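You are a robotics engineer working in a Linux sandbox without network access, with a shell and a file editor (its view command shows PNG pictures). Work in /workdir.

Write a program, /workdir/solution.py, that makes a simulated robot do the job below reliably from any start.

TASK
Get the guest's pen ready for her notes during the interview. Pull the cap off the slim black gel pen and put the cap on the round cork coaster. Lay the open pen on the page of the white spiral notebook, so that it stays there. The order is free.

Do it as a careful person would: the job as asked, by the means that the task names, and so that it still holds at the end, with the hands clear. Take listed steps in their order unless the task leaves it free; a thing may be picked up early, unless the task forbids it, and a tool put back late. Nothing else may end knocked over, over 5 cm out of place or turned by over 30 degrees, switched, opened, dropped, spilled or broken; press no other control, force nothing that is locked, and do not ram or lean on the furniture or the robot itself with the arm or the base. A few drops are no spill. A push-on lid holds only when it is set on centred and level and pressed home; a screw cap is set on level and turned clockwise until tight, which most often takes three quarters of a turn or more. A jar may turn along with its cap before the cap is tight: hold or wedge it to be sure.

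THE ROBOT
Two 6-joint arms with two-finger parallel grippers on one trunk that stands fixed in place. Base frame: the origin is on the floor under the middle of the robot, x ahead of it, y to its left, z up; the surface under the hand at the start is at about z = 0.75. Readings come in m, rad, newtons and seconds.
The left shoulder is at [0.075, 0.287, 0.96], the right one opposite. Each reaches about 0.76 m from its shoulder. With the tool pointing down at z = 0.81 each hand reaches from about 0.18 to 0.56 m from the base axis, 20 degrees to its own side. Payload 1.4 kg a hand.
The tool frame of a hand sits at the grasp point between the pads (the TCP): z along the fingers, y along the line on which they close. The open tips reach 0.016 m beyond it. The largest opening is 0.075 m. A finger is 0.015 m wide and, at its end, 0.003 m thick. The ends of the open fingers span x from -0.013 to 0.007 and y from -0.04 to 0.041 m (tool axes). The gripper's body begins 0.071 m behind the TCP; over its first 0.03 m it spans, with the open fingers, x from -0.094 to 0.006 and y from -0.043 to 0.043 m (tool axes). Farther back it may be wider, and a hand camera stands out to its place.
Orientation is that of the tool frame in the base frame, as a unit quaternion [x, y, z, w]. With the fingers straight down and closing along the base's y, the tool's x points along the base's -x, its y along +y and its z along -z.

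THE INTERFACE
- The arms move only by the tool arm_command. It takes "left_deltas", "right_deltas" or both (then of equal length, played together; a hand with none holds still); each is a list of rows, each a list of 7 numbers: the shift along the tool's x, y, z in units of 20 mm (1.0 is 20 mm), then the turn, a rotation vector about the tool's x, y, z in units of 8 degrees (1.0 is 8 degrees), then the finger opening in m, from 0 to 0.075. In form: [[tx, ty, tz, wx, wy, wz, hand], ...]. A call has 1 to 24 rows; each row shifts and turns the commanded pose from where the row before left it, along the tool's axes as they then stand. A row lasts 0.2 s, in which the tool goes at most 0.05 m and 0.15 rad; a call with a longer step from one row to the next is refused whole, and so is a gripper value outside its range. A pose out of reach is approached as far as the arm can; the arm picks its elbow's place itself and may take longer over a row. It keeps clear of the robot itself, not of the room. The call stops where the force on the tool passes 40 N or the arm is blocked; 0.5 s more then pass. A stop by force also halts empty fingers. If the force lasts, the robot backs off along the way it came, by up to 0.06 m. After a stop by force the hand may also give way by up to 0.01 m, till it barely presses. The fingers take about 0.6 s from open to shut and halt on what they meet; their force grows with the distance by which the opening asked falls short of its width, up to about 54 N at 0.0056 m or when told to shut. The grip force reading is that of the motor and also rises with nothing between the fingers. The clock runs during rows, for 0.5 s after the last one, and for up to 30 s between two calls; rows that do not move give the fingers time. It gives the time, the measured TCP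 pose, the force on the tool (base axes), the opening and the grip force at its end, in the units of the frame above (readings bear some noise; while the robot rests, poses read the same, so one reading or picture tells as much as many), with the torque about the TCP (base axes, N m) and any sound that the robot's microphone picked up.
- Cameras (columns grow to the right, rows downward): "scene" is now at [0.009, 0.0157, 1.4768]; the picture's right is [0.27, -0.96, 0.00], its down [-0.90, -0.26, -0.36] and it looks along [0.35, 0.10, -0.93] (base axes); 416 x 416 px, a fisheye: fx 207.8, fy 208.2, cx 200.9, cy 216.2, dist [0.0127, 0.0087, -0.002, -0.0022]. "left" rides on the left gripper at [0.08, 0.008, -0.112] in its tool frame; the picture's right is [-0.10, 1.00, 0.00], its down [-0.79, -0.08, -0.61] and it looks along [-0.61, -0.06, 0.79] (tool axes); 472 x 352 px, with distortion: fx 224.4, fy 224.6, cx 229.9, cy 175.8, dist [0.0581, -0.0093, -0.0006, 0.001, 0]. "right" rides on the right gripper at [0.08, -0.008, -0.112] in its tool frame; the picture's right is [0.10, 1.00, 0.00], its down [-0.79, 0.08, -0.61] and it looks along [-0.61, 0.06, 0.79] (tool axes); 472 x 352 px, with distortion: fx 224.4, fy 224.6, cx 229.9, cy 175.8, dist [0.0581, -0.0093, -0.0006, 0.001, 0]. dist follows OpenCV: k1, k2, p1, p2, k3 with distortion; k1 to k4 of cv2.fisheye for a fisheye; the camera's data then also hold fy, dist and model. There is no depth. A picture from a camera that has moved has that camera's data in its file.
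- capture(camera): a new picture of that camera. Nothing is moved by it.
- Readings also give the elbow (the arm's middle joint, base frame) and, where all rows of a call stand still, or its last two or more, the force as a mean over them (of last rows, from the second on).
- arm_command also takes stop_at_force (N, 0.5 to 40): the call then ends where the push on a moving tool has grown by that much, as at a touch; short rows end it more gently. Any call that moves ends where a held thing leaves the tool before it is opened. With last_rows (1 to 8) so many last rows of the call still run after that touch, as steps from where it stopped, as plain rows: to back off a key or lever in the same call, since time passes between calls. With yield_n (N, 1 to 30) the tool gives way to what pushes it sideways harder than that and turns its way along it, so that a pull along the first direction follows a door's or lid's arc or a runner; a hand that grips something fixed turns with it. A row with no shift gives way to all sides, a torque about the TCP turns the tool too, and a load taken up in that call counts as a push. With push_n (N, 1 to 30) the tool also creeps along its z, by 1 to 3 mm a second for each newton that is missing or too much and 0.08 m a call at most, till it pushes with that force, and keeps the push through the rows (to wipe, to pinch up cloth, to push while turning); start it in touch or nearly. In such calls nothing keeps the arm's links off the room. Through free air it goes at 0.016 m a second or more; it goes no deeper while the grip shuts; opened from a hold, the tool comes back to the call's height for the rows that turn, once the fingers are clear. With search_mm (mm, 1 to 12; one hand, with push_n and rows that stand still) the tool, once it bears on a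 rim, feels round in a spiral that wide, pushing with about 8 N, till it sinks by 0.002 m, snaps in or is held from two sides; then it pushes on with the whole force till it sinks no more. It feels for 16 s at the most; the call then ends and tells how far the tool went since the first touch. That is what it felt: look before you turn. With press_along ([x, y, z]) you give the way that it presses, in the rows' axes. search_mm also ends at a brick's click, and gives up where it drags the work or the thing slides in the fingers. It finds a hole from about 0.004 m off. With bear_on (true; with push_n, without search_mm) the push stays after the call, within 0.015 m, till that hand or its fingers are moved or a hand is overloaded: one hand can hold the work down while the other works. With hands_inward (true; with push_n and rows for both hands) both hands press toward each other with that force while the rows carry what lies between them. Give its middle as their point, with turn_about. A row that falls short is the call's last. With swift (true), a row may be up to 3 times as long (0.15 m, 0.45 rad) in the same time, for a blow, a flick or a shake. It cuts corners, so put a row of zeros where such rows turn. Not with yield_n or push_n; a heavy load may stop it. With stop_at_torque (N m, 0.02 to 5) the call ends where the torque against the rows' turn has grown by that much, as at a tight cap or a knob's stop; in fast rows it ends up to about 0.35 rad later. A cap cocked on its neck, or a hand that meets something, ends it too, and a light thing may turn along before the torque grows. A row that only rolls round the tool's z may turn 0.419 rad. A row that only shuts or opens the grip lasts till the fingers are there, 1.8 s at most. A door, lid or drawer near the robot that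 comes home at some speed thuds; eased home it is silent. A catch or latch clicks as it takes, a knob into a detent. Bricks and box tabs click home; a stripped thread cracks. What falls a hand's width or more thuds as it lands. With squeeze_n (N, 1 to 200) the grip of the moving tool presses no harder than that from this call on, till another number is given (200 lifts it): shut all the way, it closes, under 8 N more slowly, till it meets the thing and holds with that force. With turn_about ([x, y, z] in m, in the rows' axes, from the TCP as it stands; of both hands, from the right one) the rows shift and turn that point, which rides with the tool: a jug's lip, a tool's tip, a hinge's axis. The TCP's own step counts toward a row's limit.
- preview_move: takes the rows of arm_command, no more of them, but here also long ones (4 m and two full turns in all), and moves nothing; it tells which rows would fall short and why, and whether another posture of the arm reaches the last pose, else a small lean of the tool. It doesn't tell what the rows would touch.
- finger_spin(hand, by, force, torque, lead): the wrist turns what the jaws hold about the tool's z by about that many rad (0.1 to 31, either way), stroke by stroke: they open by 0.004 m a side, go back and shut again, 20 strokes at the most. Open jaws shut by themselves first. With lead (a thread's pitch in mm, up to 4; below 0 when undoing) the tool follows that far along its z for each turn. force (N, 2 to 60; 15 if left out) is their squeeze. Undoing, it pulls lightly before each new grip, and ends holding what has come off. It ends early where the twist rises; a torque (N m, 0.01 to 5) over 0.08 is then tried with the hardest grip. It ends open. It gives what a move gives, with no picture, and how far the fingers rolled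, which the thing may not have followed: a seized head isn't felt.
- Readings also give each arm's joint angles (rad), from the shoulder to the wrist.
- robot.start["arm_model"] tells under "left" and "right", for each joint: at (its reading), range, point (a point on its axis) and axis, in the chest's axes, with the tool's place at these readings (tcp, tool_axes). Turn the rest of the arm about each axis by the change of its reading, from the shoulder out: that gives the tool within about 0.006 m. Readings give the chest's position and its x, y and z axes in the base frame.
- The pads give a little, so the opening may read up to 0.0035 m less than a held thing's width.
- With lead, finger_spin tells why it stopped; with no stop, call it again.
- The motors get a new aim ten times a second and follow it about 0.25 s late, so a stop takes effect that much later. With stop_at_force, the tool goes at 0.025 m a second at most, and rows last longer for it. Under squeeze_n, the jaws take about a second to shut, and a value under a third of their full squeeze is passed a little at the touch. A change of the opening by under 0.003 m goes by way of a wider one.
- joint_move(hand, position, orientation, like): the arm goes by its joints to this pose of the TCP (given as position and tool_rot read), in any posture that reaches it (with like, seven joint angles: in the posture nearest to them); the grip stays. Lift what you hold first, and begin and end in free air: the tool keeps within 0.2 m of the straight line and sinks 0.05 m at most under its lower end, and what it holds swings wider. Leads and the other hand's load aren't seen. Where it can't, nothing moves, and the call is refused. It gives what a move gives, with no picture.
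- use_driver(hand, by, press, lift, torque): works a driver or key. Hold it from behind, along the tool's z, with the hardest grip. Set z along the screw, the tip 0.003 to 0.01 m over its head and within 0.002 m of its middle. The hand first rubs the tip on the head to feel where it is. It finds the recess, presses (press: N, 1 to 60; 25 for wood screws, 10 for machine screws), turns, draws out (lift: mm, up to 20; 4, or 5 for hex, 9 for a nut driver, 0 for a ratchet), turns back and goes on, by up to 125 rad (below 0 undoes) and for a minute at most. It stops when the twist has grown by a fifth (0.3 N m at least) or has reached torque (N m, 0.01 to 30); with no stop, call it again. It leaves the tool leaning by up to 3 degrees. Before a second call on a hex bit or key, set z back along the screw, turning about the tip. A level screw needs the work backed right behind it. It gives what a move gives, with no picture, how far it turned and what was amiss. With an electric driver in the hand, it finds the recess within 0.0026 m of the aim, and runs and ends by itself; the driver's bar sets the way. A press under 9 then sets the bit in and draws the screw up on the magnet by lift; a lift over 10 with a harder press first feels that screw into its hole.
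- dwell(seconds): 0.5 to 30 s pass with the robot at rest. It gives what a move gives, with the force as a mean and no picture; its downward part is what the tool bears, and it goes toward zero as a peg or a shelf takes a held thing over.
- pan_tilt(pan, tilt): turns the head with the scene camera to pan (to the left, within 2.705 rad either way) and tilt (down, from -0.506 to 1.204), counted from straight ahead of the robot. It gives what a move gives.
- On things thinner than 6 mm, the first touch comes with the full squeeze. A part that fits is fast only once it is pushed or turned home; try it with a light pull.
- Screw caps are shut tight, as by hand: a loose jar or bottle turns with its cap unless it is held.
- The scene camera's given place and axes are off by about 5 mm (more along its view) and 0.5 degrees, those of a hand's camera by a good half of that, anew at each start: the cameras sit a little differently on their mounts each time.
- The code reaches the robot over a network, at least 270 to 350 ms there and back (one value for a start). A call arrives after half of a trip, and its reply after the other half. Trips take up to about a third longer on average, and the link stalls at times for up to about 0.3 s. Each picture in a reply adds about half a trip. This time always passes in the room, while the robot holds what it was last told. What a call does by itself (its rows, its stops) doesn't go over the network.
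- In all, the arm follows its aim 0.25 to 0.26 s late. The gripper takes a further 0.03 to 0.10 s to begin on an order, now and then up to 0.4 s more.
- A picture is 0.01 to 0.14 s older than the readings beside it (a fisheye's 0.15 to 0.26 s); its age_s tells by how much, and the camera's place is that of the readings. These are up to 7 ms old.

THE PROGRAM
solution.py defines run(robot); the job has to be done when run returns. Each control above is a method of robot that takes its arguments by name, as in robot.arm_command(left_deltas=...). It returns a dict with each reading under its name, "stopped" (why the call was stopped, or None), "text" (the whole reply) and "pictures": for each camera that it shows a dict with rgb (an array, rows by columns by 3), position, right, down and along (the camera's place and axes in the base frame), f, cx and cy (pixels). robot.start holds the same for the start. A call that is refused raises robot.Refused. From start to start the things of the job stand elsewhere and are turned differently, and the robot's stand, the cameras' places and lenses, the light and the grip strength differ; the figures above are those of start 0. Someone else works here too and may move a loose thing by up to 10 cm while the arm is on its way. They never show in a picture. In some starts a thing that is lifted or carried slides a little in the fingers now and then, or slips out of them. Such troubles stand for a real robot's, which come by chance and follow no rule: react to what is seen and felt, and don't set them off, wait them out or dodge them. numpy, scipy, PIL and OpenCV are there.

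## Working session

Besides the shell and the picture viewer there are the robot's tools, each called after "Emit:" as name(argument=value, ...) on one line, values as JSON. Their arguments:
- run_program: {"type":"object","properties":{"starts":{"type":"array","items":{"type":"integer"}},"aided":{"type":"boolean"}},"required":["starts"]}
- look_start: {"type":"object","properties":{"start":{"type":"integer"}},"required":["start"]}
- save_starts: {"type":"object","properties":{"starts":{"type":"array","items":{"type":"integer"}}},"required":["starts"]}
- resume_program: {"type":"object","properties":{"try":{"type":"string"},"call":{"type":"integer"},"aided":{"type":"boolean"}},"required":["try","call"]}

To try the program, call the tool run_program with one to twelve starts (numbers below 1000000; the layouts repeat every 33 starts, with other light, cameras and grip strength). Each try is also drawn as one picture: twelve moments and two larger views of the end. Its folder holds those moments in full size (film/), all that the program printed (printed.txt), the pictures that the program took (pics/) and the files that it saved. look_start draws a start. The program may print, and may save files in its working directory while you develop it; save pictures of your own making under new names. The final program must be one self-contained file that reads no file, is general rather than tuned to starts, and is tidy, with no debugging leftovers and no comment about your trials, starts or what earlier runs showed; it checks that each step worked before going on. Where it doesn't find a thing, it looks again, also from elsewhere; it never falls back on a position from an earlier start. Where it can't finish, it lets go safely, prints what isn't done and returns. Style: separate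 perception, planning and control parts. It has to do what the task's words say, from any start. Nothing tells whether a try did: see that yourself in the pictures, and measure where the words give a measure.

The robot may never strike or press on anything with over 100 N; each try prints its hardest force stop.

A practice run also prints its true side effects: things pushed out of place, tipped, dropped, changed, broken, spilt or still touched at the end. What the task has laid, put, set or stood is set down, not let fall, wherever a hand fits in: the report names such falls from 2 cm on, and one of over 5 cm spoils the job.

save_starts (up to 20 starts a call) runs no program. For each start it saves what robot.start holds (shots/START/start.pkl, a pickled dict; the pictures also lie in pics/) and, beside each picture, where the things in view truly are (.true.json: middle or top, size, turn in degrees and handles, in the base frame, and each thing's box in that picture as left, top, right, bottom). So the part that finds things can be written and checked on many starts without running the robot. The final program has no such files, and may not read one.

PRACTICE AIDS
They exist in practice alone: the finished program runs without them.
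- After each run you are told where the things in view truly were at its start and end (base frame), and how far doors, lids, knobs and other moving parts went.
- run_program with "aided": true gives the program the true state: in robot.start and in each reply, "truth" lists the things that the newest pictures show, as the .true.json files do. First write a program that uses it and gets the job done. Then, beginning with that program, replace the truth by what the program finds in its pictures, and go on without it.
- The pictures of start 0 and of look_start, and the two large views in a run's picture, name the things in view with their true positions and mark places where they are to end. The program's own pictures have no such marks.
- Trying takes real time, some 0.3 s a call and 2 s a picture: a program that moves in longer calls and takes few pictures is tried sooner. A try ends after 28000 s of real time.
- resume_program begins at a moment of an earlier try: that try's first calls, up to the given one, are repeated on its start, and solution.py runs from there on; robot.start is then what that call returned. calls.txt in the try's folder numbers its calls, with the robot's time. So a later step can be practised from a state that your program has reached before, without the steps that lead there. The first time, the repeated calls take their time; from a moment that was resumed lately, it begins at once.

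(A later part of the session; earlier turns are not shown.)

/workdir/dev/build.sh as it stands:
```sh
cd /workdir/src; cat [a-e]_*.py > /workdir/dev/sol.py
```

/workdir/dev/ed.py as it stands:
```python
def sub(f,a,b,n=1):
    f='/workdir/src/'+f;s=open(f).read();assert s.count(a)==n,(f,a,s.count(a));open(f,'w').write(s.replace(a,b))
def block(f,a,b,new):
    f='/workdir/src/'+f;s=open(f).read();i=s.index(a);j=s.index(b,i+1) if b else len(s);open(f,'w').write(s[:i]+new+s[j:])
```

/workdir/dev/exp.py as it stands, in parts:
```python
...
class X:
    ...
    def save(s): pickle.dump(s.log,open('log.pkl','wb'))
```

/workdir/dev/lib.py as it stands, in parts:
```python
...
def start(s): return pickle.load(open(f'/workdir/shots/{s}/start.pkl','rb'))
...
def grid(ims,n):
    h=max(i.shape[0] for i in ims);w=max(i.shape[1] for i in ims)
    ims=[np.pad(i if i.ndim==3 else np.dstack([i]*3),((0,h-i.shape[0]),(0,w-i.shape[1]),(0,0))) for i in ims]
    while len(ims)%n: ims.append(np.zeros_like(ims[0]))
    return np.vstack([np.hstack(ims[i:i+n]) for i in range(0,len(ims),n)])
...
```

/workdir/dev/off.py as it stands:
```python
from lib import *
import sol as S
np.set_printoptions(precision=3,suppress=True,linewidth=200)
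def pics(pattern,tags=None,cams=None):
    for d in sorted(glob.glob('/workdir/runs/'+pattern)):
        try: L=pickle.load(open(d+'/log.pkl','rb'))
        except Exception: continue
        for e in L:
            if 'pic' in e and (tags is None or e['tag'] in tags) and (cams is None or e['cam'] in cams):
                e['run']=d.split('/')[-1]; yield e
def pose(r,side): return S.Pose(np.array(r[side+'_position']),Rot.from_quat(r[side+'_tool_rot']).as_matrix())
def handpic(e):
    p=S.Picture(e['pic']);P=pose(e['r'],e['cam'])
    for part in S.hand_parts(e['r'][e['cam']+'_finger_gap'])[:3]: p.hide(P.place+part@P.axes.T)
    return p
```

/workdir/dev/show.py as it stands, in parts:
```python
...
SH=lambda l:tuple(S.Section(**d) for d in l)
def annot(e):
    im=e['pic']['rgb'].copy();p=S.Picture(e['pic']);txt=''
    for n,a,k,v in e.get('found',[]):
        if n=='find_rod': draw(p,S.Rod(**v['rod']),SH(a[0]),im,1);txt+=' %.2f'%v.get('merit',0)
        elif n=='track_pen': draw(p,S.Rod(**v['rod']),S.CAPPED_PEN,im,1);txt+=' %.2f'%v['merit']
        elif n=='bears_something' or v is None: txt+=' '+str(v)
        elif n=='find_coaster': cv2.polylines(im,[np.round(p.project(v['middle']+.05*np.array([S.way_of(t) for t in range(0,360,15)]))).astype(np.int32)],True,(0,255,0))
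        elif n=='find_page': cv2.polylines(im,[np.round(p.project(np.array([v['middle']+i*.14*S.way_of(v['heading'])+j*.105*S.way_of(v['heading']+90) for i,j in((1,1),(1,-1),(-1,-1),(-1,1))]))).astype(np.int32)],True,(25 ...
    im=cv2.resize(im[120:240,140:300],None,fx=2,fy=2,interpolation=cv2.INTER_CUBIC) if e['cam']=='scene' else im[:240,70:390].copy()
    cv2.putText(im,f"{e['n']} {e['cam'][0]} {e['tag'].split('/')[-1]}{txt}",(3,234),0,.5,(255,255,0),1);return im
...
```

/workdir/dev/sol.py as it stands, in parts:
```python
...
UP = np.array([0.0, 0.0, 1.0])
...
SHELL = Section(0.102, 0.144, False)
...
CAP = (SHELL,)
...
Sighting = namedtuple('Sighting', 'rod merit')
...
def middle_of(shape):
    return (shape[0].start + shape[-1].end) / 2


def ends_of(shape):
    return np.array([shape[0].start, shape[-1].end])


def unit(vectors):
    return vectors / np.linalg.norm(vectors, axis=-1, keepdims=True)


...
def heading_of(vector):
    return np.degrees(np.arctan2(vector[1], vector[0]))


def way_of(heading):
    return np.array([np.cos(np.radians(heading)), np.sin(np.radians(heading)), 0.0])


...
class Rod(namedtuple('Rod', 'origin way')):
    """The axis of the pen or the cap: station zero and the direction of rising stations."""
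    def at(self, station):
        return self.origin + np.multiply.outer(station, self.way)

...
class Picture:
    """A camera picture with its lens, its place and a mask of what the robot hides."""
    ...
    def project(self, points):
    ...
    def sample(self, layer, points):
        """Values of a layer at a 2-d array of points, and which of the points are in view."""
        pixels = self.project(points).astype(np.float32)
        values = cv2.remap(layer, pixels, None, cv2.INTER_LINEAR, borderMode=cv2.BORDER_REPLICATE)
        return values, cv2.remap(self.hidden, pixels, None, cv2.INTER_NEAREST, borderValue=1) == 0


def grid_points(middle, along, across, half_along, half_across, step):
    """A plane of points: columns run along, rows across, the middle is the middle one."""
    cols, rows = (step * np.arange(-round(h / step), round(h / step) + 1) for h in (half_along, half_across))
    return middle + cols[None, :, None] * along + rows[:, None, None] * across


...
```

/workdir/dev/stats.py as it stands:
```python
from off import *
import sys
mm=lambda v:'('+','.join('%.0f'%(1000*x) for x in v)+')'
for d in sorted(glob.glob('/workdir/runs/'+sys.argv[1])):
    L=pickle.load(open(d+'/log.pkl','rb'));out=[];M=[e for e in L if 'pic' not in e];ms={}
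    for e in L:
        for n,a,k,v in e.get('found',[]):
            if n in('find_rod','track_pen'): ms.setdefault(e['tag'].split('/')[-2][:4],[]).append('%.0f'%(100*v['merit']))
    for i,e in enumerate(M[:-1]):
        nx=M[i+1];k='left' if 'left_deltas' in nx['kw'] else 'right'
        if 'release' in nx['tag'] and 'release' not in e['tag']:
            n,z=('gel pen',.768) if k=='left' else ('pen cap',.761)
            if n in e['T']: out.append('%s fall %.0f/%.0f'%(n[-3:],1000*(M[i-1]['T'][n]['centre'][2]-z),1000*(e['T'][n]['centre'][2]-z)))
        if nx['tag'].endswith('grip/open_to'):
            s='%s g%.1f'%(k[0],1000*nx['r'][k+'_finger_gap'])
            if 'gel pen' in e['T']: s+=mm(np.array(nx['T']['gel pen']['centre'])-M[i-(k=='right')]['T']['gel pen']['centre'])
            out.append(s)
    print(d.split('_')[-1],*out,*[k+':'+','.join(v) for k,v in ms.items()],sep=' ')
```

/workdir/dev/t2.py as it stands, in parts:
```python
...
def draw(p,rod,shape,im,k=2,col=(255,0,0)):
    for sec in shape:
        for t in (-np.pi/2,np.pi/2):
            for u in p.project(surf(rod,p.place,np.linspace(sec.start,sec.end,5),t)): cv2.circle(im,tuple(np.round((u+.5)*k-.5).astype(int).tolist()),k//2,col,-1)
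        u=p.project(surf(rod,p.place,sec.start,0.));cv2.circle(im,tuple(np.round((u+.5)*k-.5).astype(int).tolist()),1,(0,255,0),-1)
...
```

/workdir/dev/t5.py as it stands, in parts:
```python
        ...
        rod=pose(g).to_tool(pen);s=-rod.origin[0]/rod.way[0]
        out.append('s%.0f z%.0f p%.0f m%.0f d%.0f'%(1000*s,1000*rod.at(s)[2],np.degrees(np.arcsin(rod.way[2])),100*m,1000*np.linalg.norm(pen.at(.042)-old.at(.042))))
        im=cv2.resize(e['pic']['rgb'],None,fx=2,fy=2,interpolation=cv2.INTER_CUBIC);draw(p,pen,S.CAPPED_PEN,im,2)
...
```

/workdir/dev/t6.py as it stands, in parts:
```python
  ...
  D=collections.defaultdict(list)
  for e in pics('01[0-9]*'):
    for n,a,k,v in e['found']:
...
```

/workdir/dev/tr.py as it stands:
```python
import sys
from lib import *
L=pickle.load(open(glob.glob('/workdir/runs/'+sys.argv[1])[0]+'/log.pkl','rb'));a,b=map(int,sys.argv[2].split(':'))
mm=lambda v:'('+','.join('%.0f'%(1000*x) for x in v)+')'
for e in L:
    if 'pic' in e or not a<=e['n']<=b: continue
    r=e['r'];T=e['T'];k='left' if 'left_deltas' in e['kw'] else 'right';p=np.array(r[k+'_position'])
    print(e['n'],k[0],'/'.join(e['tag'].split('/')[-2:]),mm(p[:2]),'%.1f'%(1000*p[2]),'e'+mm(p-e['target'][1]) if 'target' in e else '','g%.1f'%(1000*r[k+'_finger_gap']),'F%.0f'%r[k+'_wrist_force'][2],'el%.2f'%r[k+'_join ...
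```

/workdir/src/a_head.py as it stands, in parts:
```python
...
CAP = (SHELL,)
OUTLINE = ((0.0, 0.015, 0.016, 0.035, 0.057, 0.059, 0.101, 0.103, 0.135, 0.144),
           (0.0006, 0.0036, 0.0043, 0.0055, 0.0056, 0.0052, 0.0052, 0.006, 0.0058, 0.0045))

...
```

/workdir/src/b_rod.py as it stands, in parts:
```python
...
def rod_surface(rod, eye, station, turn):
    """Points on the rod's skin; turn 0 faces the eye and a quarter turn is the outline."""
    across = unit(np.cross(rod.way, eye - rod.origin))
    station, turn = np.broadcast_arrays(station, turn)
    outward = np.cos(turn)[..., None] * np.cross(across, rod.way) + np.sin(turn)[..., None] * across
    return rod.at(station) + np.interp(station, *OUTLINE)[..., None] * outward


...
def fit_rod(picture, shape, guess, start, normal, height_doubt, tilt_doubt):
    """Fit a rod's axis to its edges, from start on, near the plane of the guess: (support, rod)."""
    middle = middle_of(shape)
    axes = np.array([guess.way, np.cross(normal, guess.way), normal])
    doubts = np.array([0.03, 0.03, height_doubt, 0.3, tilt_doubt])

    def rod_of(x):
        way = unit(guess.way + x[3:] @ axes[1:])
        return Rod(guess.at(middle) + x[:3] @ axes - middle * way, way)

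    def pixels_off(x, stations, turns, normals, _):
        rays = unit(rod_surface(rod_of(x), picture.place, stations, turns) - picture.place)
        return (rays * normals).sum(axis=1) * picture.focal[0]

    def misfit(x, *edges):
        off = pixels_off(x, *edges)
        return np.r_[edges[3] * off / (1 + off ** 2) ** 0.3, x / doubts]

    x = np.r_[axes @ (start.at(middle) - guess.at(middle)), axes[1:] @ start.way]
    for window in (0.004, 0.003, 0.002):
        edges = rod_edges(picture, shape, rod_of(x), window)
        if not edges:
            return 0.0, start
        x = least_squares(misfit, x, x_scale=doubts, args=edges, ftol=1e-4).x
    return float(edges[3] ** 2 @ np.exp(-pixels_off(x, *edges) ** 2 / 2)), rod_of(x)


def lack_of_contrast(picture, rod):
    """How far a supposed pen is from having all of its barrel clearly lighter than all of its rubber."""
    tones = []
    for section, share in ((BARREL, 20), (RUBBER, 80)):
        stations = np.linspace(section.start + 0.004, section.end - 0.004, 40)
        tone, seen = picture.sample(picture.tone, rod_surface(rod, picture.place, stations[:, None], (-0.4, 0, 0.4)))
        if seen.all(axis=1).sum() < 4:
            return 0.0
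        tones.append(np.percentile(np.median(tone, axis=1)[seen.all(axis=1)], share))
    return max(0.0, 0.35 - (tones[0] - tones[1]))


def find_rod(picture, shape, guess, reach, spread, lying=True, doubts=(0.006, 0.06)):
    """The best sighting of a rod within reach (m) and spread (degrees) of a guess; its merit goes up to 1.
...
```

Emit:
run_program(starts=[24,25,32,33,34,36], aided=true)

```text
start 24: the program ran to its end; ended at 245 s after 111 calls; force stops 0; side effects: none; picture: runs/013_start24/film.png
truly, at the start (base frame, m): gel pen middle [0.52, -0.189, 0.755], turned -120.0 degrees; coaster middle [0.635, -0.353, 0.753], turned 84.0 degrees; spiral notebook middle [0.651, -0.023, 0.761], turned 45.0 degrees; lid middle [0.29, -0.48, 0.96], turned 20.0 degrees; water bottle middle [0.29, -0.48, 0.856], turned 20.0 degrees; pen cap middle [0.582, -0.226, 0.756], turned -120.0 degrees
truly, at the end (base frame, m): gel pen middle [0.61, 0.01, 0.768], turned -121.0 degrees; coaster middle [0.638, -0.353, 0.753], turned 84.0 degrees; spiral notebook middle [0.653, -0.021, 0.761], turned 45.0 degrees; lid middle [0.29, -0.48, 0.96], turned 20.0 degrees; water bottle middle [0.29, -0.48, 0.856], turned 20.0 degrees; tall glass middle [0.36, -0.58, 0.825], turned 0.0 degrees; mug middle [0.37, -0.74, 0.797], turned -160.0 degrees; dial middle [0.52, -0.67, 0.798], turned to 0.0 degrees (shut 0.0, open 355.0); kitchen timer middle [0.52, -0.67, 0.767], turned 10.0 degrees; sponge middle [0.6, -0.54, 0.766]
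truly, parts that move: dial turns from 0 (shut) to 355 (open) degrees: 0 at the start, 0 to 0 on the way, 0 at the end; guest boom forearm turns from 0 (shut) to 45 (open) degrees: -0 at the start, -0 to -0 on the way, -0 at the end; guest boom arm turns from 0 (shut) to 45 (open) degrees: -0 at the start, -0 to -0 on the way, -0 at the end; guest shock mount turns from 0 (shut) to 20 (open) degrees: -0 at the start, -0 to -0 on the way, -0 at the end; guest microphone clamp slides from -2 (shut) to 3 (open) mm: -0 at the start, -0 to -0 on the way, -0 at the end; guest pop screen turns from 0 (shut) to 150 (open) degrees: -0 at the start, -0 to -0 on the way, -0 at the end; guest boom swivel turns from 0 (shut) to 40 (open) degrees: -0 at the start, -0 to -0 on the way, -0 at the end
faults ['B']
Setback: the left hand lost its hold.
Done.
calls 111 t 244 cpu 22

start 25: the program ran to its end; ended at 278 s after 127 calls; force stops 0; side effects: none; picture: runs/013_start25/film.png
truly, at the start (base frame, m): gel pen middle [0.52, -0.139, 0.755], turned -120.0 degrees; coaster middle [0.487, -0.265, 0.753], turned 82.0 degrees; spiral notebook middle [0.651, 0.027, 0.761], turned 45.0 degrees; water bottle middle [0.29, -0.43, 0.856], turned 20.0 degrees; pen cap middle [0.582, -0.176, 0.756], turned -120.0 degrees; tall glass middle [0.36, -0.53, 0.825], turned 0.0 degrees; sponge middle [0.6, -0.49, 0.766]
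truly, at the end (base frame, m): gel pen middle [0.605, 0.04, 0.768], turned -94.0 degrees; coaster middle [0.488, -0.265, 0.753], turned 82.0 degrees; spiral notebook middle [0.651, 0.027, 0.761], turned 45.0 degrees; lid middle [0.29, -0.43, 0.96], turned 20.0 degrees; water bottle middle [0.29, -0.43, 0.856], turned 20.0 degrees; tall glass middle [0.36, -0.53, 0.825], turned 0.0 degrees; mug middle [0.37, -0.69, 0.797], turned -160.0 degrees; dial middle [0.52, -0.62, 0.798], turned to 0.0 degrees (shut 0.0, open 355.0); kitchen timer middle [0.52, -0.62, 0.767], turned 10.0 degrees; pen cap middle [0.482, -0.262, 0.762], turned -115.0 degrees; sponge middle [0.6, -0.49, 0.766]
truly, parts that move: dial turns from 0 (shut) to 355 (open) degrees: 0 at the start, 0 to 0 on the way, 0 at the end; guest boom forearm turns from 0 (shut) to 45 (open) degrees: -0 at the start, -0 to -0 on the way, -0 at the end; guest boom arm turns from 0 (shut) to 45 (open) degrees: -0 at the start, -0 to -0 on the way, -0 at the end; guest shock mount turns from 0 (shut) to 20 (open) degrees: -0 at the start, -0 to -0 on the way, -0 at the end; guest microphone clamp slides from -2 (shut) to 3 (open) mm: -0 at the start, -0 to -0 on the way, -0 at the end; guest pop screen turns from 0 (shut) to 150 (open) degrees: -0 at the start, -0 to -0 on the way, -0 at the end
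faults ['b']
Setback: the left hand lost its hold.
Setback: it no longer lies where it was seen.
Done.
calls 127 t 278 cpu 24

start 32: the program ran to its end; ended at 379 s after 164 calls; force stops 0; side effects: none; picture: runs/013_start32/film.png
truly, at the start (base frame, m): gel pen middle [0.52, -0.189, 0.755], turned -120.0 degrees; coaster middle [0.649, -0.373, 0.753], turned -177.0 degrees; spiral notebook middle [0.651, -0.023, 0.761], turned 45.0 degrees; lid middle [0.29, -0.48, 0.96], turned 20.0 degrees; water bottle middle [0.29, -0.48, 0.856], turned 20.0 degrees; pen cap middle [0.582, -0.226, 0.756], turned -120.0 degrees
truly, at the end (base frame, m): gel pen middle [0.629, -0.031, 0.768], turned -128.0 degrees; coaster middle [0.648, -0.375, 0.753], turned -177.0 degrees; spiral notebook middle [0.651, -0.023, 0.761], turned 45.0 degrees; lid middle [0.29, -0.48, 0.96], turned 20.0 degrees; water bottle middle [0.29, -0.48, 0.856], turned 20.0 degrees; tall glass middle [0.36, -0.58, 0.825], turned 0.0 degrees; mug middle [0.37, -0.74, 0.797], turned -160.0 degrees; dial middle [0.52, -0.67, 0.798], turned to 0.0 degrees (shut 0.0, open 355.0); kitchen timer middle [0.52, -0.67, 0.767], turned 10.0 degrees; sponge middle [0.6, -0.54, 0.766]
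truly, parts that move: dial turns from 0 (shut) to 355 (open) degrees: 0 at the start, 0 to 0 on the way, 0 at the end; guest boom forearm turns from 0 (shut) to 45 (open) degrees: -0 at the start, -0 to -0 on the way, -0 at the end; guest boom arm turns from 0 (shut) to 45 (open) degrees: -0 at the start, -0 to -0 on the way, -0 at the end; guest shock mount turns from 0 (shut) to 20 (open) degrees: -0 at the start, -0 to -0 on the way, -0 at the end; guest microphone clamp slides from -2 (shut) to 3 (open) mm: -0 at the start, -0 to -0 on the way, -0 at the end; guest pop screen turns from 0 (shut) to 150 (open) degrees: -0 at the start, -0 to -0 on the way, -0 at the end; guest boom swivel turns from 0 (shut) to 40 (open) degrees: -0 at the start, -0 to -0 on the way, -0 at the end
faults ['A', 'B']
Setback: the right hand lost its hold.
Setback: the left hand lost its hold.
Done.
calls 164 t 378 cpu 44

start 33: the program ran to its end; ended at 329 s after 161 calls; force stops 0; side effects: none; picture: runs/013_start33/film.png
truly, at the start (base frame, m): gel pen middle [0.52, -0.089, 0.755], turned -120.0 degrees; coaster middle [0.545, -0.235, 0.753], turned 139.0 degrees; spiral notebook middle [0.651, 0.077, 0.761], turned 45.0 degrees; water bottle middle [0.29, -0.38, 0.856], turned 20.0 degrees; pen cap middle [0.582, -0.126, 0.756], turned -120.0 degrees; tall glass middle [0.36, -0.48, 0.825], turned 0.0 degrees; sponge middle [0.6, -0.44, 0.766]; marker pen cap middle [0.693, -0.385, 0.759], turned 85.0 degrees
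truly, at the end (base frame, m): gel pen middle [0.64, 0.071, 0.768], turned 60.0 degrees; coaster middle [0.543, -0.239, 0.753], turned 138.0 degrees; spiral notebook middle [0.651, 0.077, 0.761], turned 45.0 degrees; lid middle [0.29, -0.38, 0.96], turned 20.0 degrees; water bottle middle [0.29, -0.38, 0.856], turned 20.0 degrees; tall glass middle [0.36, -0.48, 0.825], turned 0.0 degrees; mug middle [0.37, -0.64, 0.797], turned -160.0 degrees; dial middle [0.52, -0.57, 0.798], turned to 0.0 degrees (shut 0.0, open 355.0); kitchen timer middle [0.52, -0.57, 0.767], turned 10.0 degrees; sponge middle [0.6, -0.44, 0.766]; pen cap middle [0.536, -0.232, 0.761], turned -114.0 degrees
truly, parts that move: dial turns from 0 (shut) to 355 (open) degrees: 0 at the start, 0 to 0 on the way, 0 at the end; guest boom forearm turns from 0 (shut) to 45 (open) degrees: -0 at the start, -0 to -0 on the way, -0 at the end; guest boom arm turns from 0 (shut) to 45 (open) degrees: -0 at the start, -0 to -0 on the way, -0 at the end; guest shock mount turns from 0 (shut) to 20 (open) degrees: -0 at the start, -0 to -0 on the way, -0 at the end; guest microphone clamp slides from -2 (shut) to 3 (open) mm: -0 at the start, -0 to -0 on the way, -0 at the end; guest pop screen turns from 0 (shut) to 150 (open) degrees: -0 at the start, -0 to -0 on the way, -0 at the end
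faults ['f']
Setback: the right hand lost its hold.
Setback: the right hand missed its grip.
Setback: the right hand missed its grip.
Setback: the right hand missed its grip.
Done.
calls 161 t 328 cpu 16

start 34: the program ran to its end; ended at 176 s after 82 calls; force stops 0; side effects: none; picture: runs/013_start34/film.png
truly, at the start (base frame, m): gel pen middle [0.47, -0.089, 0.755], turned -120.0 degrees; coaster middle [0.613, -0.278, 0.753], turned 98.0 degrees; spiral notebook middle [0.601, 0.077, 0.761], turned 45.0 degrees; water bottle middle [0.24, -0.38, 0.856], turned 19.0 degrees; pen cap middle [0.532, -0.126, 0.756], turned -120.0 degrees; tall glass middle [0.31, -0.48, 0.825], turned 0.0 degrees; sponge middle [0.55, -0.44, 0.766]; marker pen cap middle [0.643, -0.385, 0.759], turned 85.0 degrees; dial middle [0.47, -0.57, 0.798], turned to 0.0 degrees (shut 0.0, open 355.0); highlighter cap middle [0.634, -0.454, 0.759], turned 98.0 degrees; kitchen timer middle [0.47, -0.57, 0.767], turned 10.0 degrees; marker pen middle [0.69, -0.39, 0.758], turned 85.0 degrees
truly, at the end (base frame, m): gel pen middle [0.601, 0.081, 0.768], turned -113.0 degrees; coaster middle [0.612, -0.283, 0.753], turned 98.0 degrees; spiral notebook middle [0.601, 0.077, 0.761], turned 45.0 degrees; lid middle [0.24, -0.38, 0.96], turned 19.0 degrees; tall glass middle [0.31, -0.48, 0.825], turned 0.0 degrees; water bottle middle [0.24, -0.38, 0.856], turned 19.0 degrees; mug middle [0.32, -0.64, 0.797], turned -160.0 degrees; dial middle [0.47, -0.57, 0.798], turned to 0.0 degrees (shut 0.0, open 355.0); kitchen timer middle [0.47, -0.57, 0.767], turned 10.0 degrees; sponge middle [0.55, -0.44, 0.766]; highlighter cap middle [0.634, -0.454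, 0.759], turned 98.0 degrees
truly, parts that move: dial turns from 0 (shut) to 355 (open) degrees: 0 at the start, 0 to 0 on the way, 0 at the end; guest boom forearm turns from 0 (shut) to 45 (open) degrees: -0 at the start, -0 to -0 on the way, -0 at the end; guest boom arm turns from 0 (shut) to 45 (open) degrees: -0 at the start, -0 to -0 on the way, -0 at the end; guest shock mount turns from 0 (shut) to 20 (open) degrees: -0 at the start, -0 to -0 on the way, -0 at the end; guest microphone clamp slides from -2 (shut) to 3 (open) mm: -0 at the start, -0 to -0 on the way, -0 at the end; guest pop screen turns from 0 (shut) to 150 (open) degrees: -0 at the start, -0 to -0 on the way, -0 at the end
faults ['P']
Done.
calls 82 t 175 cpu 11

start 36: the program ran to its end; ended at 284 s after 130 calls; force stops 0; side effects: none; picture: runs/013_start36/film.png
truly, at the start (base frame, m): gel pen middle [0.52, -0.139, 0.755], turned -120.0 degrees; coaster middle [0.472, -0.3, 0.753], turned 140.0 degrees; spiral notebook middle [0.651, 0.027, 0.761], turned 45.0 degrees; lid middle [0.29, -0.43, 0.96], turned 20.0 degrees; water bottle middle [0.29, -0.43, 0.856], turned 20.0 degrees; pen cap middle [0.582, -0.176, 0.756], turned -120.0 degrees; tall glass middle [0.36, -0.53, 0.825], turned 0.0 degrees
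truly, at the end (base frame, m): gel pen middle [0.627, 0.03, 0.768], turned -115.0 degrees; coaster middle [0.473, -0.3, 0.753], turned 141.0 degrees; spiral notebook middle [0.651, 0.027, 0.761], turned 45.0 degrees; lid middle [0.29, -0.43, 0.96], turned 20.0 degrees; water bottle middle [0.29, -0.43, 0.856], turned 20.0 degrees; tall glass middle [0.36, -0.53, 0.825], turned 0.0 degrees; mug middle [0.37, -0.69, 0.797], turned -160.0 degrees; dial middle [0.52, -0.62, 0.798], turned to 0.0 degrees (shut 0.0, open 355.0); kitchen timer middle [0.52, -0.62, 0.767], turned 10.0 degrees; pen cap middle [0.483, -0.301, 0.762], turned -115.0 degrees; sponge middle [0.6, -0.49, 0.766]
truly, parts that move: dial turns from 0 (shut) to 355 (open) degrees: 0 at the start, 0 to 0 on the way, 0 at the end; guest boom forearm turns from 0 (shut) to 45 (open) degrees: -0 at the start, -0 to -0 on the way, -0 at the end; guest boom arm turns from 0 (shut) to 45 (open) degrees: -0 at the start, -0 to -0 on the way, -0 at the end; guest shock mount turns from 0 (shut) to 20 (open) degrees: -0 at the start, -0 to -0 on the way, -0 at the end; guest microphone clamp slides from -2 (shut) to 3 (open) mm: -0 at the start, -0 to -0 on the way, -0 at the end; guest pop screen turns from 0 (shut) to 150 (open) degrees: -0 at the start, -0 to -0 on the way, -0 at the end
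faults ['b']
Setback: the left hand lost its hold.
Setback: the left hand lost its hold.
Done.
calls 130 t 283 cpu 22
```

```bash
cd /workdir; python dev/stats.py '013*' | sed 's/gues:.*//' ; python dev/tr.py 013_start33 60:145 "pen cap,coaster" | grep 'grip\|fetch/pick'; python dev/tr.py 013_start36 60:130 "gel pen" | grep -A2 'grip'; python - <<'E'
import sys;sys.path.insert(0,'dev')
from show import *
ims=[]
for run,a,b in (('013_start33',62,140),('013_start25',64,105)):
  for e in pics(run):
    if a<=e['n']<=b and e['cam']!='scene':
        n,A,k,v=e['found'][0];sh=SH(A[0]);rod=S.Rod(**v['rod']);p=S.Picture(e['pic']);z=2 if sh==S.CAP else 1
        im=cv2.resize(e['pic']['rgb'],None,fx=z,fy=z,interpolation=cv2.INTER_CUBIC);draw(p,rod,sh,im,z);c=(z*p.project(rod.at(S.middle_of(sh)))).astype(int);im=im[max(0,c[1]-80):,max(0,c[0]-80):][:180,:160].copy();cv2.putText(im,'%d %.2f'%(e['n'],v['merit']),(3,174),0,.5,(255,255,0),1);ims.append(im)
save(grid(ims,12),'m.png')
E
```

```text
start24 r g12.6(1,1,1) l g9.9(0,-2,1) cap fall 3/3 l g9.9(0,-1,0) pen fall 1/1 
start25 r g12.5(0,0,0) l g9.9(0,-1,0) cap fall 2/2 l g9.6(1,3,1) pen fall 7/7 
start32 r g12.5(1,0,0) l g9.7(0,-1,1) r g9.7(1,0,1) cap fall -4/-4 r g9.7(0,0,0) cap fall 5/5 
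start33 r g12.4(-1,-1,0) l g9.9(0,0,0) pen fall 9/8 r g0.0(0,0,0) r g34.9(0,0,0) r g0.0(0,0,0) r g35.1(0,0,0) r g0.0(0,0,0) r g34.8(0,0,0) r g12.7(0,0,0) cap fall 0/1 
start34 r g13.1(-2,-3,1) l g10.1(0,-1,1) cap fall 3/3 pen fall 0/0 
start36 r g12.6(0,0,1) l g10.0(0,2,-2) cap fall 2/3 l g9.9(3,-2,1) l g9.5(0,-1,0) pen fall 0/0 
85 r fetch/pick (592,-138) 769.9  g19.9 F4 el1.04 cap(573,-139,756) ter(545,-235,753) 
86 r grip/open_to (592,-146) 769.6  g0.0 F3 el1.05 cap(573,-139,756) ter(545,-235,753) 
87 r grip/open_to (592,-137) 770.5  g34.9 F3 el1.04 cap(573,-139,756) ter(545,-235,753) 
102 r fetch/pick (579,-141) 769.4  g20.1 F3 el1.01 cap(558,-151,755) ter(545,-235,753) 
103 r grip/open_to (578,-146) 769.1  g0.0 F4 el1.01 cap(558,-151,755) ter(545,-235,753) 
104 r grip/open_to (580,-141) 769.7  g35.1 F3 el1.01 cap(558,-151,755) ter(545,-235,753) 
119 r fetch/pick (577,-133) 768.9  g19.9 F4 el0.96 cap(558,-151,755) ter(545,-235,753) 
120 r grip/open_to (579,-133) 768.6  g0.0 F3 el0.97 cap(558,-151,755) ter(545,-235,753) 
121 r grip/open_to (568,-126) 769.5  g34.8 F5 el0.97 cap(558,-151,755) ter(545,-235,753) 
136 r fetch/pick (568,-139) 769.0  g19.9 F3 el1.08 cap(558,-152,755) ter(545,-235,753) 
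137 r grip/open_to (569,-139) 769.2  g12.7 F3 el1.08 cap(558,-151,755) ter(545,-235,753) 
88 l grip/open_to (488,-126) 777.8  g9.9 F3 el0.97 pen(506,-119,756) 
89 l pick/move (489,-127) 801.6 e(1,-1,1) g9.9 F-2 el0.93 pen(506,-121,778) 
90 l hover/move (589,11) 809.1  g0.0 F1 el0.82 pen(561,-36,768) stopped in row 13 (left hand): the held thing left the tool; the comma
--
111 l grip/open_to (551,-41) 788.9  g9.5 F2 el1.07 pen(561,-37,768) 
112 l pick/move (551,-42) 804.2 e(0,-1,3) g9.5 F1 el1.00 pen(562,-37,784) 
113 l hover/move (619,25) 811.6 e(-1,-2,2) g9.4 F0 el0.72 pen(627,27,791) Traceback (most recent call last):
  File "<stdin>", line 7, in <module>
  File "/workdir/dev/show.py", line 2, in <lambda>
    SH=lambda l:tuple(S.Section(**d) for d in l)
                ~~~~~^^^^^^^^^^^^^^^^^^^^^^^^^^^
  File "/workdir/dev/show.py", line 2, in <genexpr>
    SH=lambda l:tuple(S.Section(**d) for d in l)
                      ~~~~~~~~~^^^^^
TypeError: sol.Section() argument after ** must be a mapping, not numpy.float64
```

View /workdir/m.png

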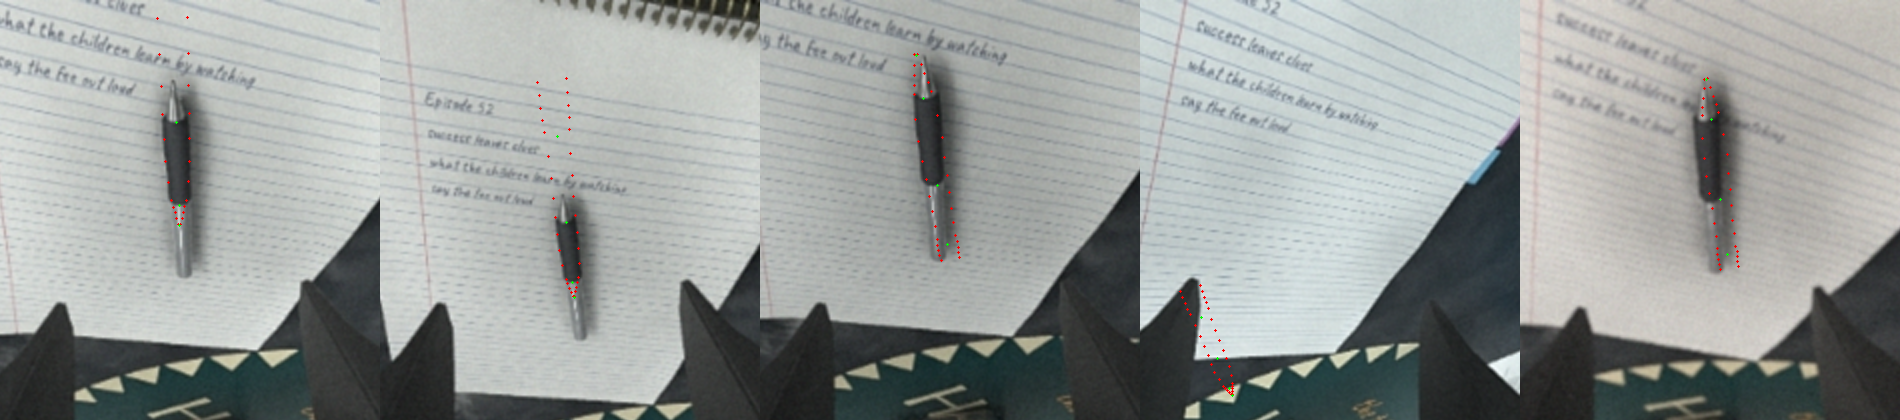

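```bash
cd /workdir; cat > dev/crops.py <<'E'
from show import *
ims=[]
for arg in sys.argv[1:]:
  run,a,b=arg.split(':')
  for e in pics(run):
    if int(a)<=e['n']<=int(b) and e['found'] and e['found'][0][0]=='find_rod':
        n,A,k,v=e['found'][0];sh=SH(A[0]);rod=S.Rod(**v['rod']);p=S.Picture(e['pic']);z=2 if sh==S.CAP else 1
        im=cv2.resize(e['pic']['rgb'],None,fx=z,fy=z,interpolation=cv2.INTER_CUBIC);draw(p,rod,sh,im,z);c=(z*p.project(rod.at(S.middle_of(sh)))).astype(int);im=im[max(0,c[1]-80):,max(0,c[0]-80):][:180,:160].copy();cv2.putText(im,'%d %.2f'%(e['n'],v['merit']),(3,174),0,.5,(255,255,0),1);ims.append(im)
save(grid(ims,12),'/workdir/m.png')
E
python dev/crops.py 013_start33:66:140 013_start25:64:105 013_start32:45:170
```

```text
(no output)
```

View /workdir/m.png

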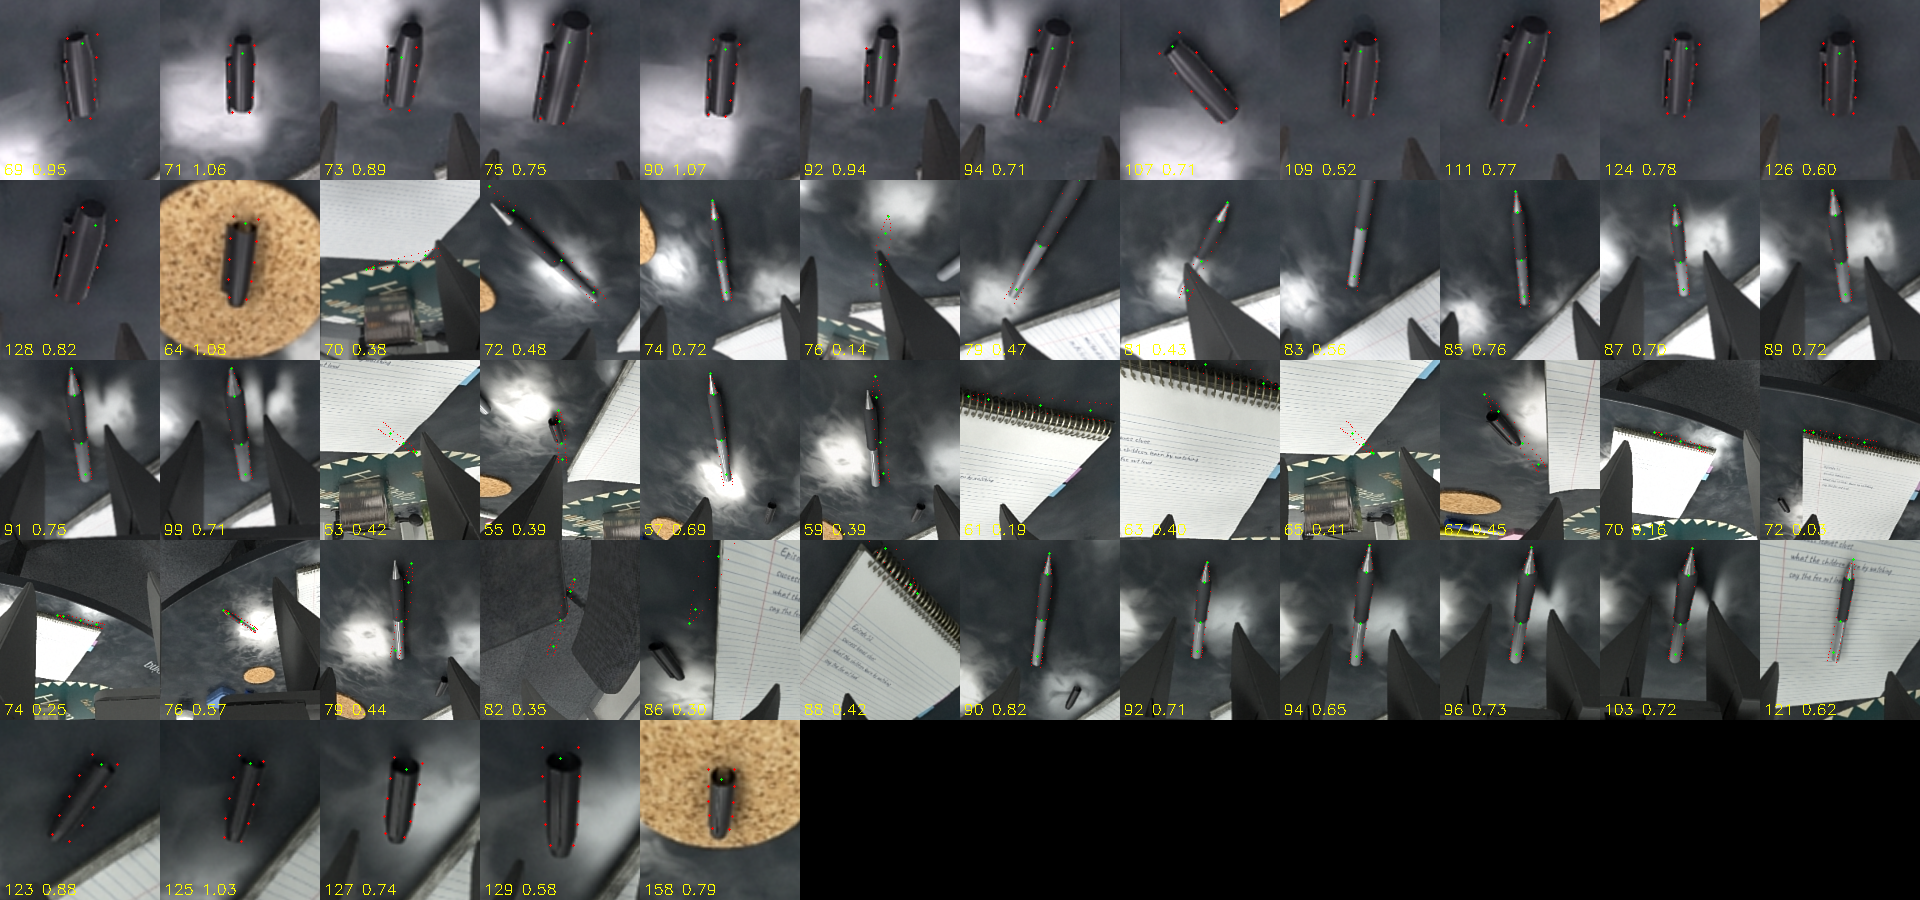

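```bash
cd /workdir/dev; python - <<'E'
from ed import *
sub('b_rod.py','''def lack_of_contrast(''','''def fit_cap(picture, guess):
    """Shift the cap, or turn it end for end, till its tapered outline is darker inside than outside."""
    middle = guess.at(middle_of(CAP))
    shifts = grid_points(0, guess.way, np.cross(UP, guess.way), 0.012, 0.003, 0.0005).reshape(-1, 1, 3)
    arc = np.linspace(-1, 1, 9)
    fits = []
    for turn in (-4, 0, 4, 176, 180, 184):
        way = way_of(heading_of(guess.way) + turn)
        rod = Rod(middle - middle_of(CAP) * way, way)
        away = np.sign(way @ (middle - picture.place))
        lines = [(np.linspace(SHELL.start, SHELL.end, 22), side * np.pi / 2) for side in (1, -1)]
        lines += [(station, arc + np.pi * (side != away)) for station, side in zip(ends_of(CAP), (-1, 1))]
        outline = np.vstack([rod_surface(rod, picture.place, *line) for line in lines])
        outward = 0.0008 * unit(outline - rod.at((outline - rod.origin) @ way))
        outer, inner = (picture.sample(picture.tone, outline + shifts + side * outward)[0] for side in (1, -1))
        scores = np.tanh((outer - inner) / 0.15).mean(axis=1)
        fits.append(Sighting(Rod(rod.origin + shifts[scores.argmax(), 0], way), scores.max()))
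    return max(fits, key=lambda fit: fit.merit), [f.merit for f in fits]


def lack_of_contrast(''')
E
sh build.sh; cat > t8.py <<'E'
from show import *
ims=[]
for e in pics('01[0-9]*'):
    if e['found'] and e['found'][0][0]=='find_rod' and len(e['found'][0][1][0])==1:
        v=e['found'][0][3]
        if v['merit']<.45 or (v['rod']['origin'][2]>.76 and e['run'][:3]!='011'): continue
        p=handpic(e);(rod,m),ms=S.fit_cap(p,S.Rod(**v['rod']));z=2
        im=cv2.resize(e['pic']['rgb'],None,fx=z,fy=z,interpolation=cv2.INTER_CUBIC);im=(255*(im/255.)**.7).astype(np.uint8);draw(p,rod,S.CAP,im,z);c=(z*p.project(rod.at(.123))).astype(int);im=im[max(0,c[1]-70):,max(0,c[0]-55):][:150,:110].copy();cv2.putText(im,'%.0f d%.0f'%(100*m,100*abs(max(ms[:3])-max(ms[3:]))),(3,146),0,.5,(255,255,0),1);ims.append(im)
save(grid(ims,16),'/workdir/m.png')
E
python t8.py; python - <<'E'
from show import *
for e in pics('013_start32'):
  if e['n'] in (57,59,79):
    n,a,k,v=e['found'][0];p=handpic(e);g=S.Rod(**a[1]);print(e['n'],a[2:],g.at(.061),'true',e['T']['gel pen']['centre'],'found',S.Rod(**v['rod']).at(.061),p.place)
    for reach,d in ((.05,.02),(.08,.006),(.08,.02)):
        r,m=S.find_rod(p,S.OPEN_PEN,g,reach,180,doubts=(d,.06));print('  ',reach,d,r.at(.061),round(m,2))
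E
```

```text
57 [0.12, 180] [ 0.465 -0.147  0.756] true [0.449, -0.185, 0.755] found [ 0.451 -0.193  0.762] [ 0.346 -0.049  0.954]
   0.05 0.02 [ 0.439 -0.171  0.783] 0.43
   0.08 0.006 [ 0.451 -0.193  0.762] 0.69
   0.08 0.02 [ 0.45  -0.192  0.763] 0.7
59 [0.05, 180] [ 0.451 -0.193  0.756] true [0.449, -0.185, 0.755] found [ 0.444 -0.185  0.756] [ 0.311 -0.086  0.933]
   0.05 0.02 [ 0.444 -0.185  0.756] 0.39
   0.08 0.006 [ 0.444 -0.185  0.756] 0.39
   0.08 0.02 [ 0.444 -0.185  0.756] 0.39
79 [0.12, 180] [ 0.442 -0.196  0.756] true [0.449, -0.185, 0.755] found [ 0.454 -0.192  0.756] [ 0.319 -0.087  0.946]
   0.05 0.02 [ 0.454 -0.192  0.756] 0.44
   0.08 0.006 [ 0.454 -0.192  0.756] 0.44
   0.08 0.02 [ 0.454 -0.192  0.756] 0.44
```

View /workdir/m.png

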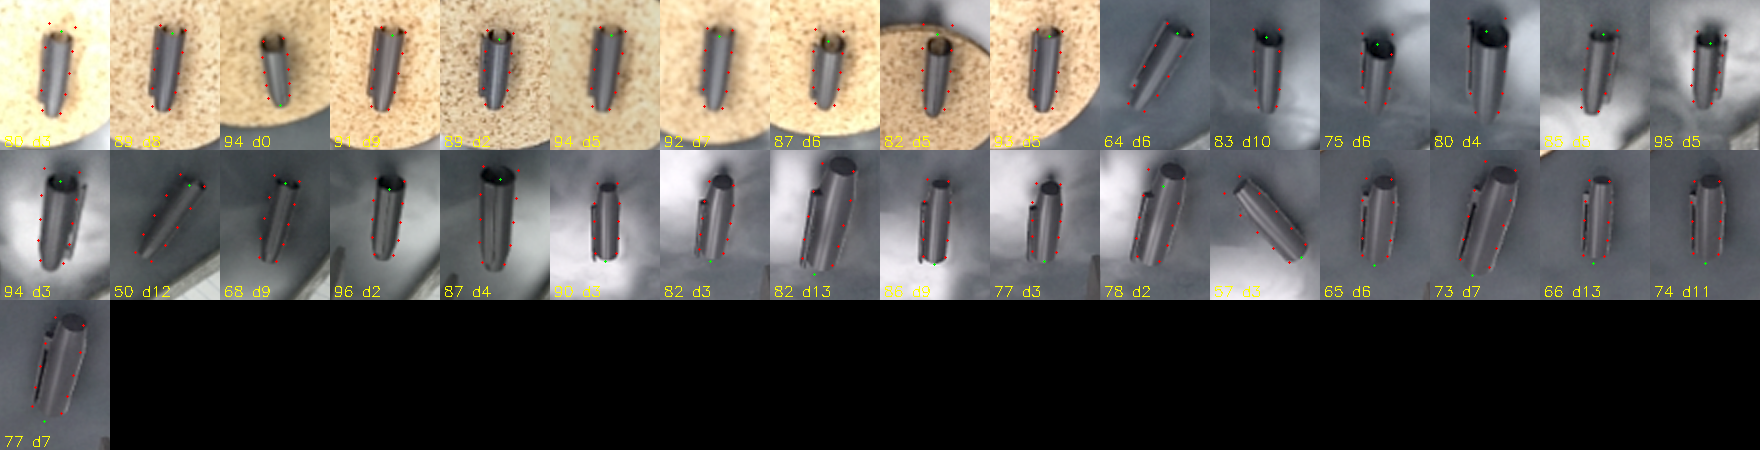

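```bash
cd /workdir/dev; python - <<'E'
from ed import *
sub('a_head.py','0.103, 0.135, 0.144)','0.103, 0.131, 0.144)')
sub('a_head.py','0.006, 0.0058, 0.0045))','0.0058, 0.0056, 0.0037))')
sub('b_rod.py','x = np.r_[axes @ (start.at(middle) - guess.at(middle)), axes[1:] @ start.way]','x = np.r_[axes @ (start.at(middle) - guess.at(middle)), axes[1:] @ start.way].round(4)')
sub('b_rod.py','arc = np.linspace(-1, 1, 9)','arc = np.linspace(-1, 1, 14)')
E
sh build.sh; python t8.py; cat > t9.py <<'E'
from show import *
from multiprocessing import Pool
import collections
def job(e):
    n,a,k,v=e['found'][0];sh=SH(a[0]);p=handpic(e);old=S.Rod(**v['rod'])
    rod,m=S.find_rod(p,sh,S.Rod(**a[1]),*a[2:],**k);t=e['T'].get('gel pen')
    ok=t and np.linalg.norm((rod.at(.058)-t['centre'])[:2])<.045 and abs(rod.way@S.way_of(t['yaw']+90))>.9
    return e['run'][1:3]+'_'+e['run'][9:]+':%d'%e['n'],(sh==S.OPEN_PEN,e['tag'].split('/')[-2],bool(ok)),float(m),v['merit'],1000*np.linalg.norm(rod.at(.1)-old.at(.1))
if __name__=='__main__':
    E=[e for e in pics(sys.argv[1]) if e['found'] and e['found'][0][0]=='find_rod' and len(e['found'][0][1][0])>1 and not (e['run'] in('012_start24','012_start32') and 'follow' in e['tag'] and e['n']>60) and e['found'][0][2].get('doubts')!=(.002,.015)]
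    D=collections.defaultdict(list)
    for r in Pool(4).map(job,E): D[r[1]].append(r)
    for k in sorted(D):
        v=np.array([r[2:] for r in D[k]]);w=sorted(D[k],key=lambda r:r[2],reverse=not k[2])[0]
        print(k,len(v),'new',np.percentile(v[:,0],[0,10,50,100]).round(2),'old',np.percentile(v[:,1],[0,10,50]).round(2),'d',np.percentile(v[:,2],[50,90,100]).round(1),w[0])
E
nproc; python t9.py '01[0-3]*'
```

```text
2
(False, 'follow', True) 140 new [0.46 0.53 0.65 0.72] old [0.45 0.52 0.65] d [0.3 0.9 4.2] 11_14:15
(False, 'guesses', True) 30 new [0.49 0.74 0.84 0.9 ] old [0.49 0.74 0.84] d [0.3 2.5 5.3] 11_21:9
(False, 'hold_up', True) 30 new [0.38 0.45 0.55 0.6 ] old [0.35 0.41 0.55] d [ 0.6  5.9 26.7] 10_26:29
(False, 'inspect', True) 35 new [0.84 0.87 0.92 0.95] old [0.84 0.87 0.92] d [0.4 1.1 1.5] 11_10:11
(False, 'take_barrel', True) 60 new [0.66 0.74 0.78 0.87] old [0.54 0.72 0.78] d [0.3 2.1 8.1] 12_24:33
(True, 'follow', False) 7 new [-0.16 -0.04  0.05  0.14] old [0.14 0.24 0.36] d [14.7 21.  22.9] 12_25:87
(True, 'follow', True) 30 new [0.57 0.62 0.69 0.75] old [0.53 0.57 0.68] d [ 0.4  2.3 29.3] 12_25:150
(True, 'guesses', False) 8 new [0.03 0.04 0.2  0.4 ] old [0.03 0.12 0.35] d [  6.9 247.1 374.8] 12_24:128
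(True, 'guesses', True) 4 new [0.31 0.38 0.55 0.67] old [0.36 0.4  0.53] d [ 3.2 14.  17.4] 12_25:133
(True, 'inspect', False) 66 new [-0.18  0.04  0.24  0.51] old [0.19 0.38 0.5 ] d [ 73.  152.7 232.8] 10_8:79
(True, 'inspect', True) 45 new [0.22 0.47 0.65 0.83] old [0.39 0.47 0.64] d [  0.6   4.9 129.8] 13_32:59
```

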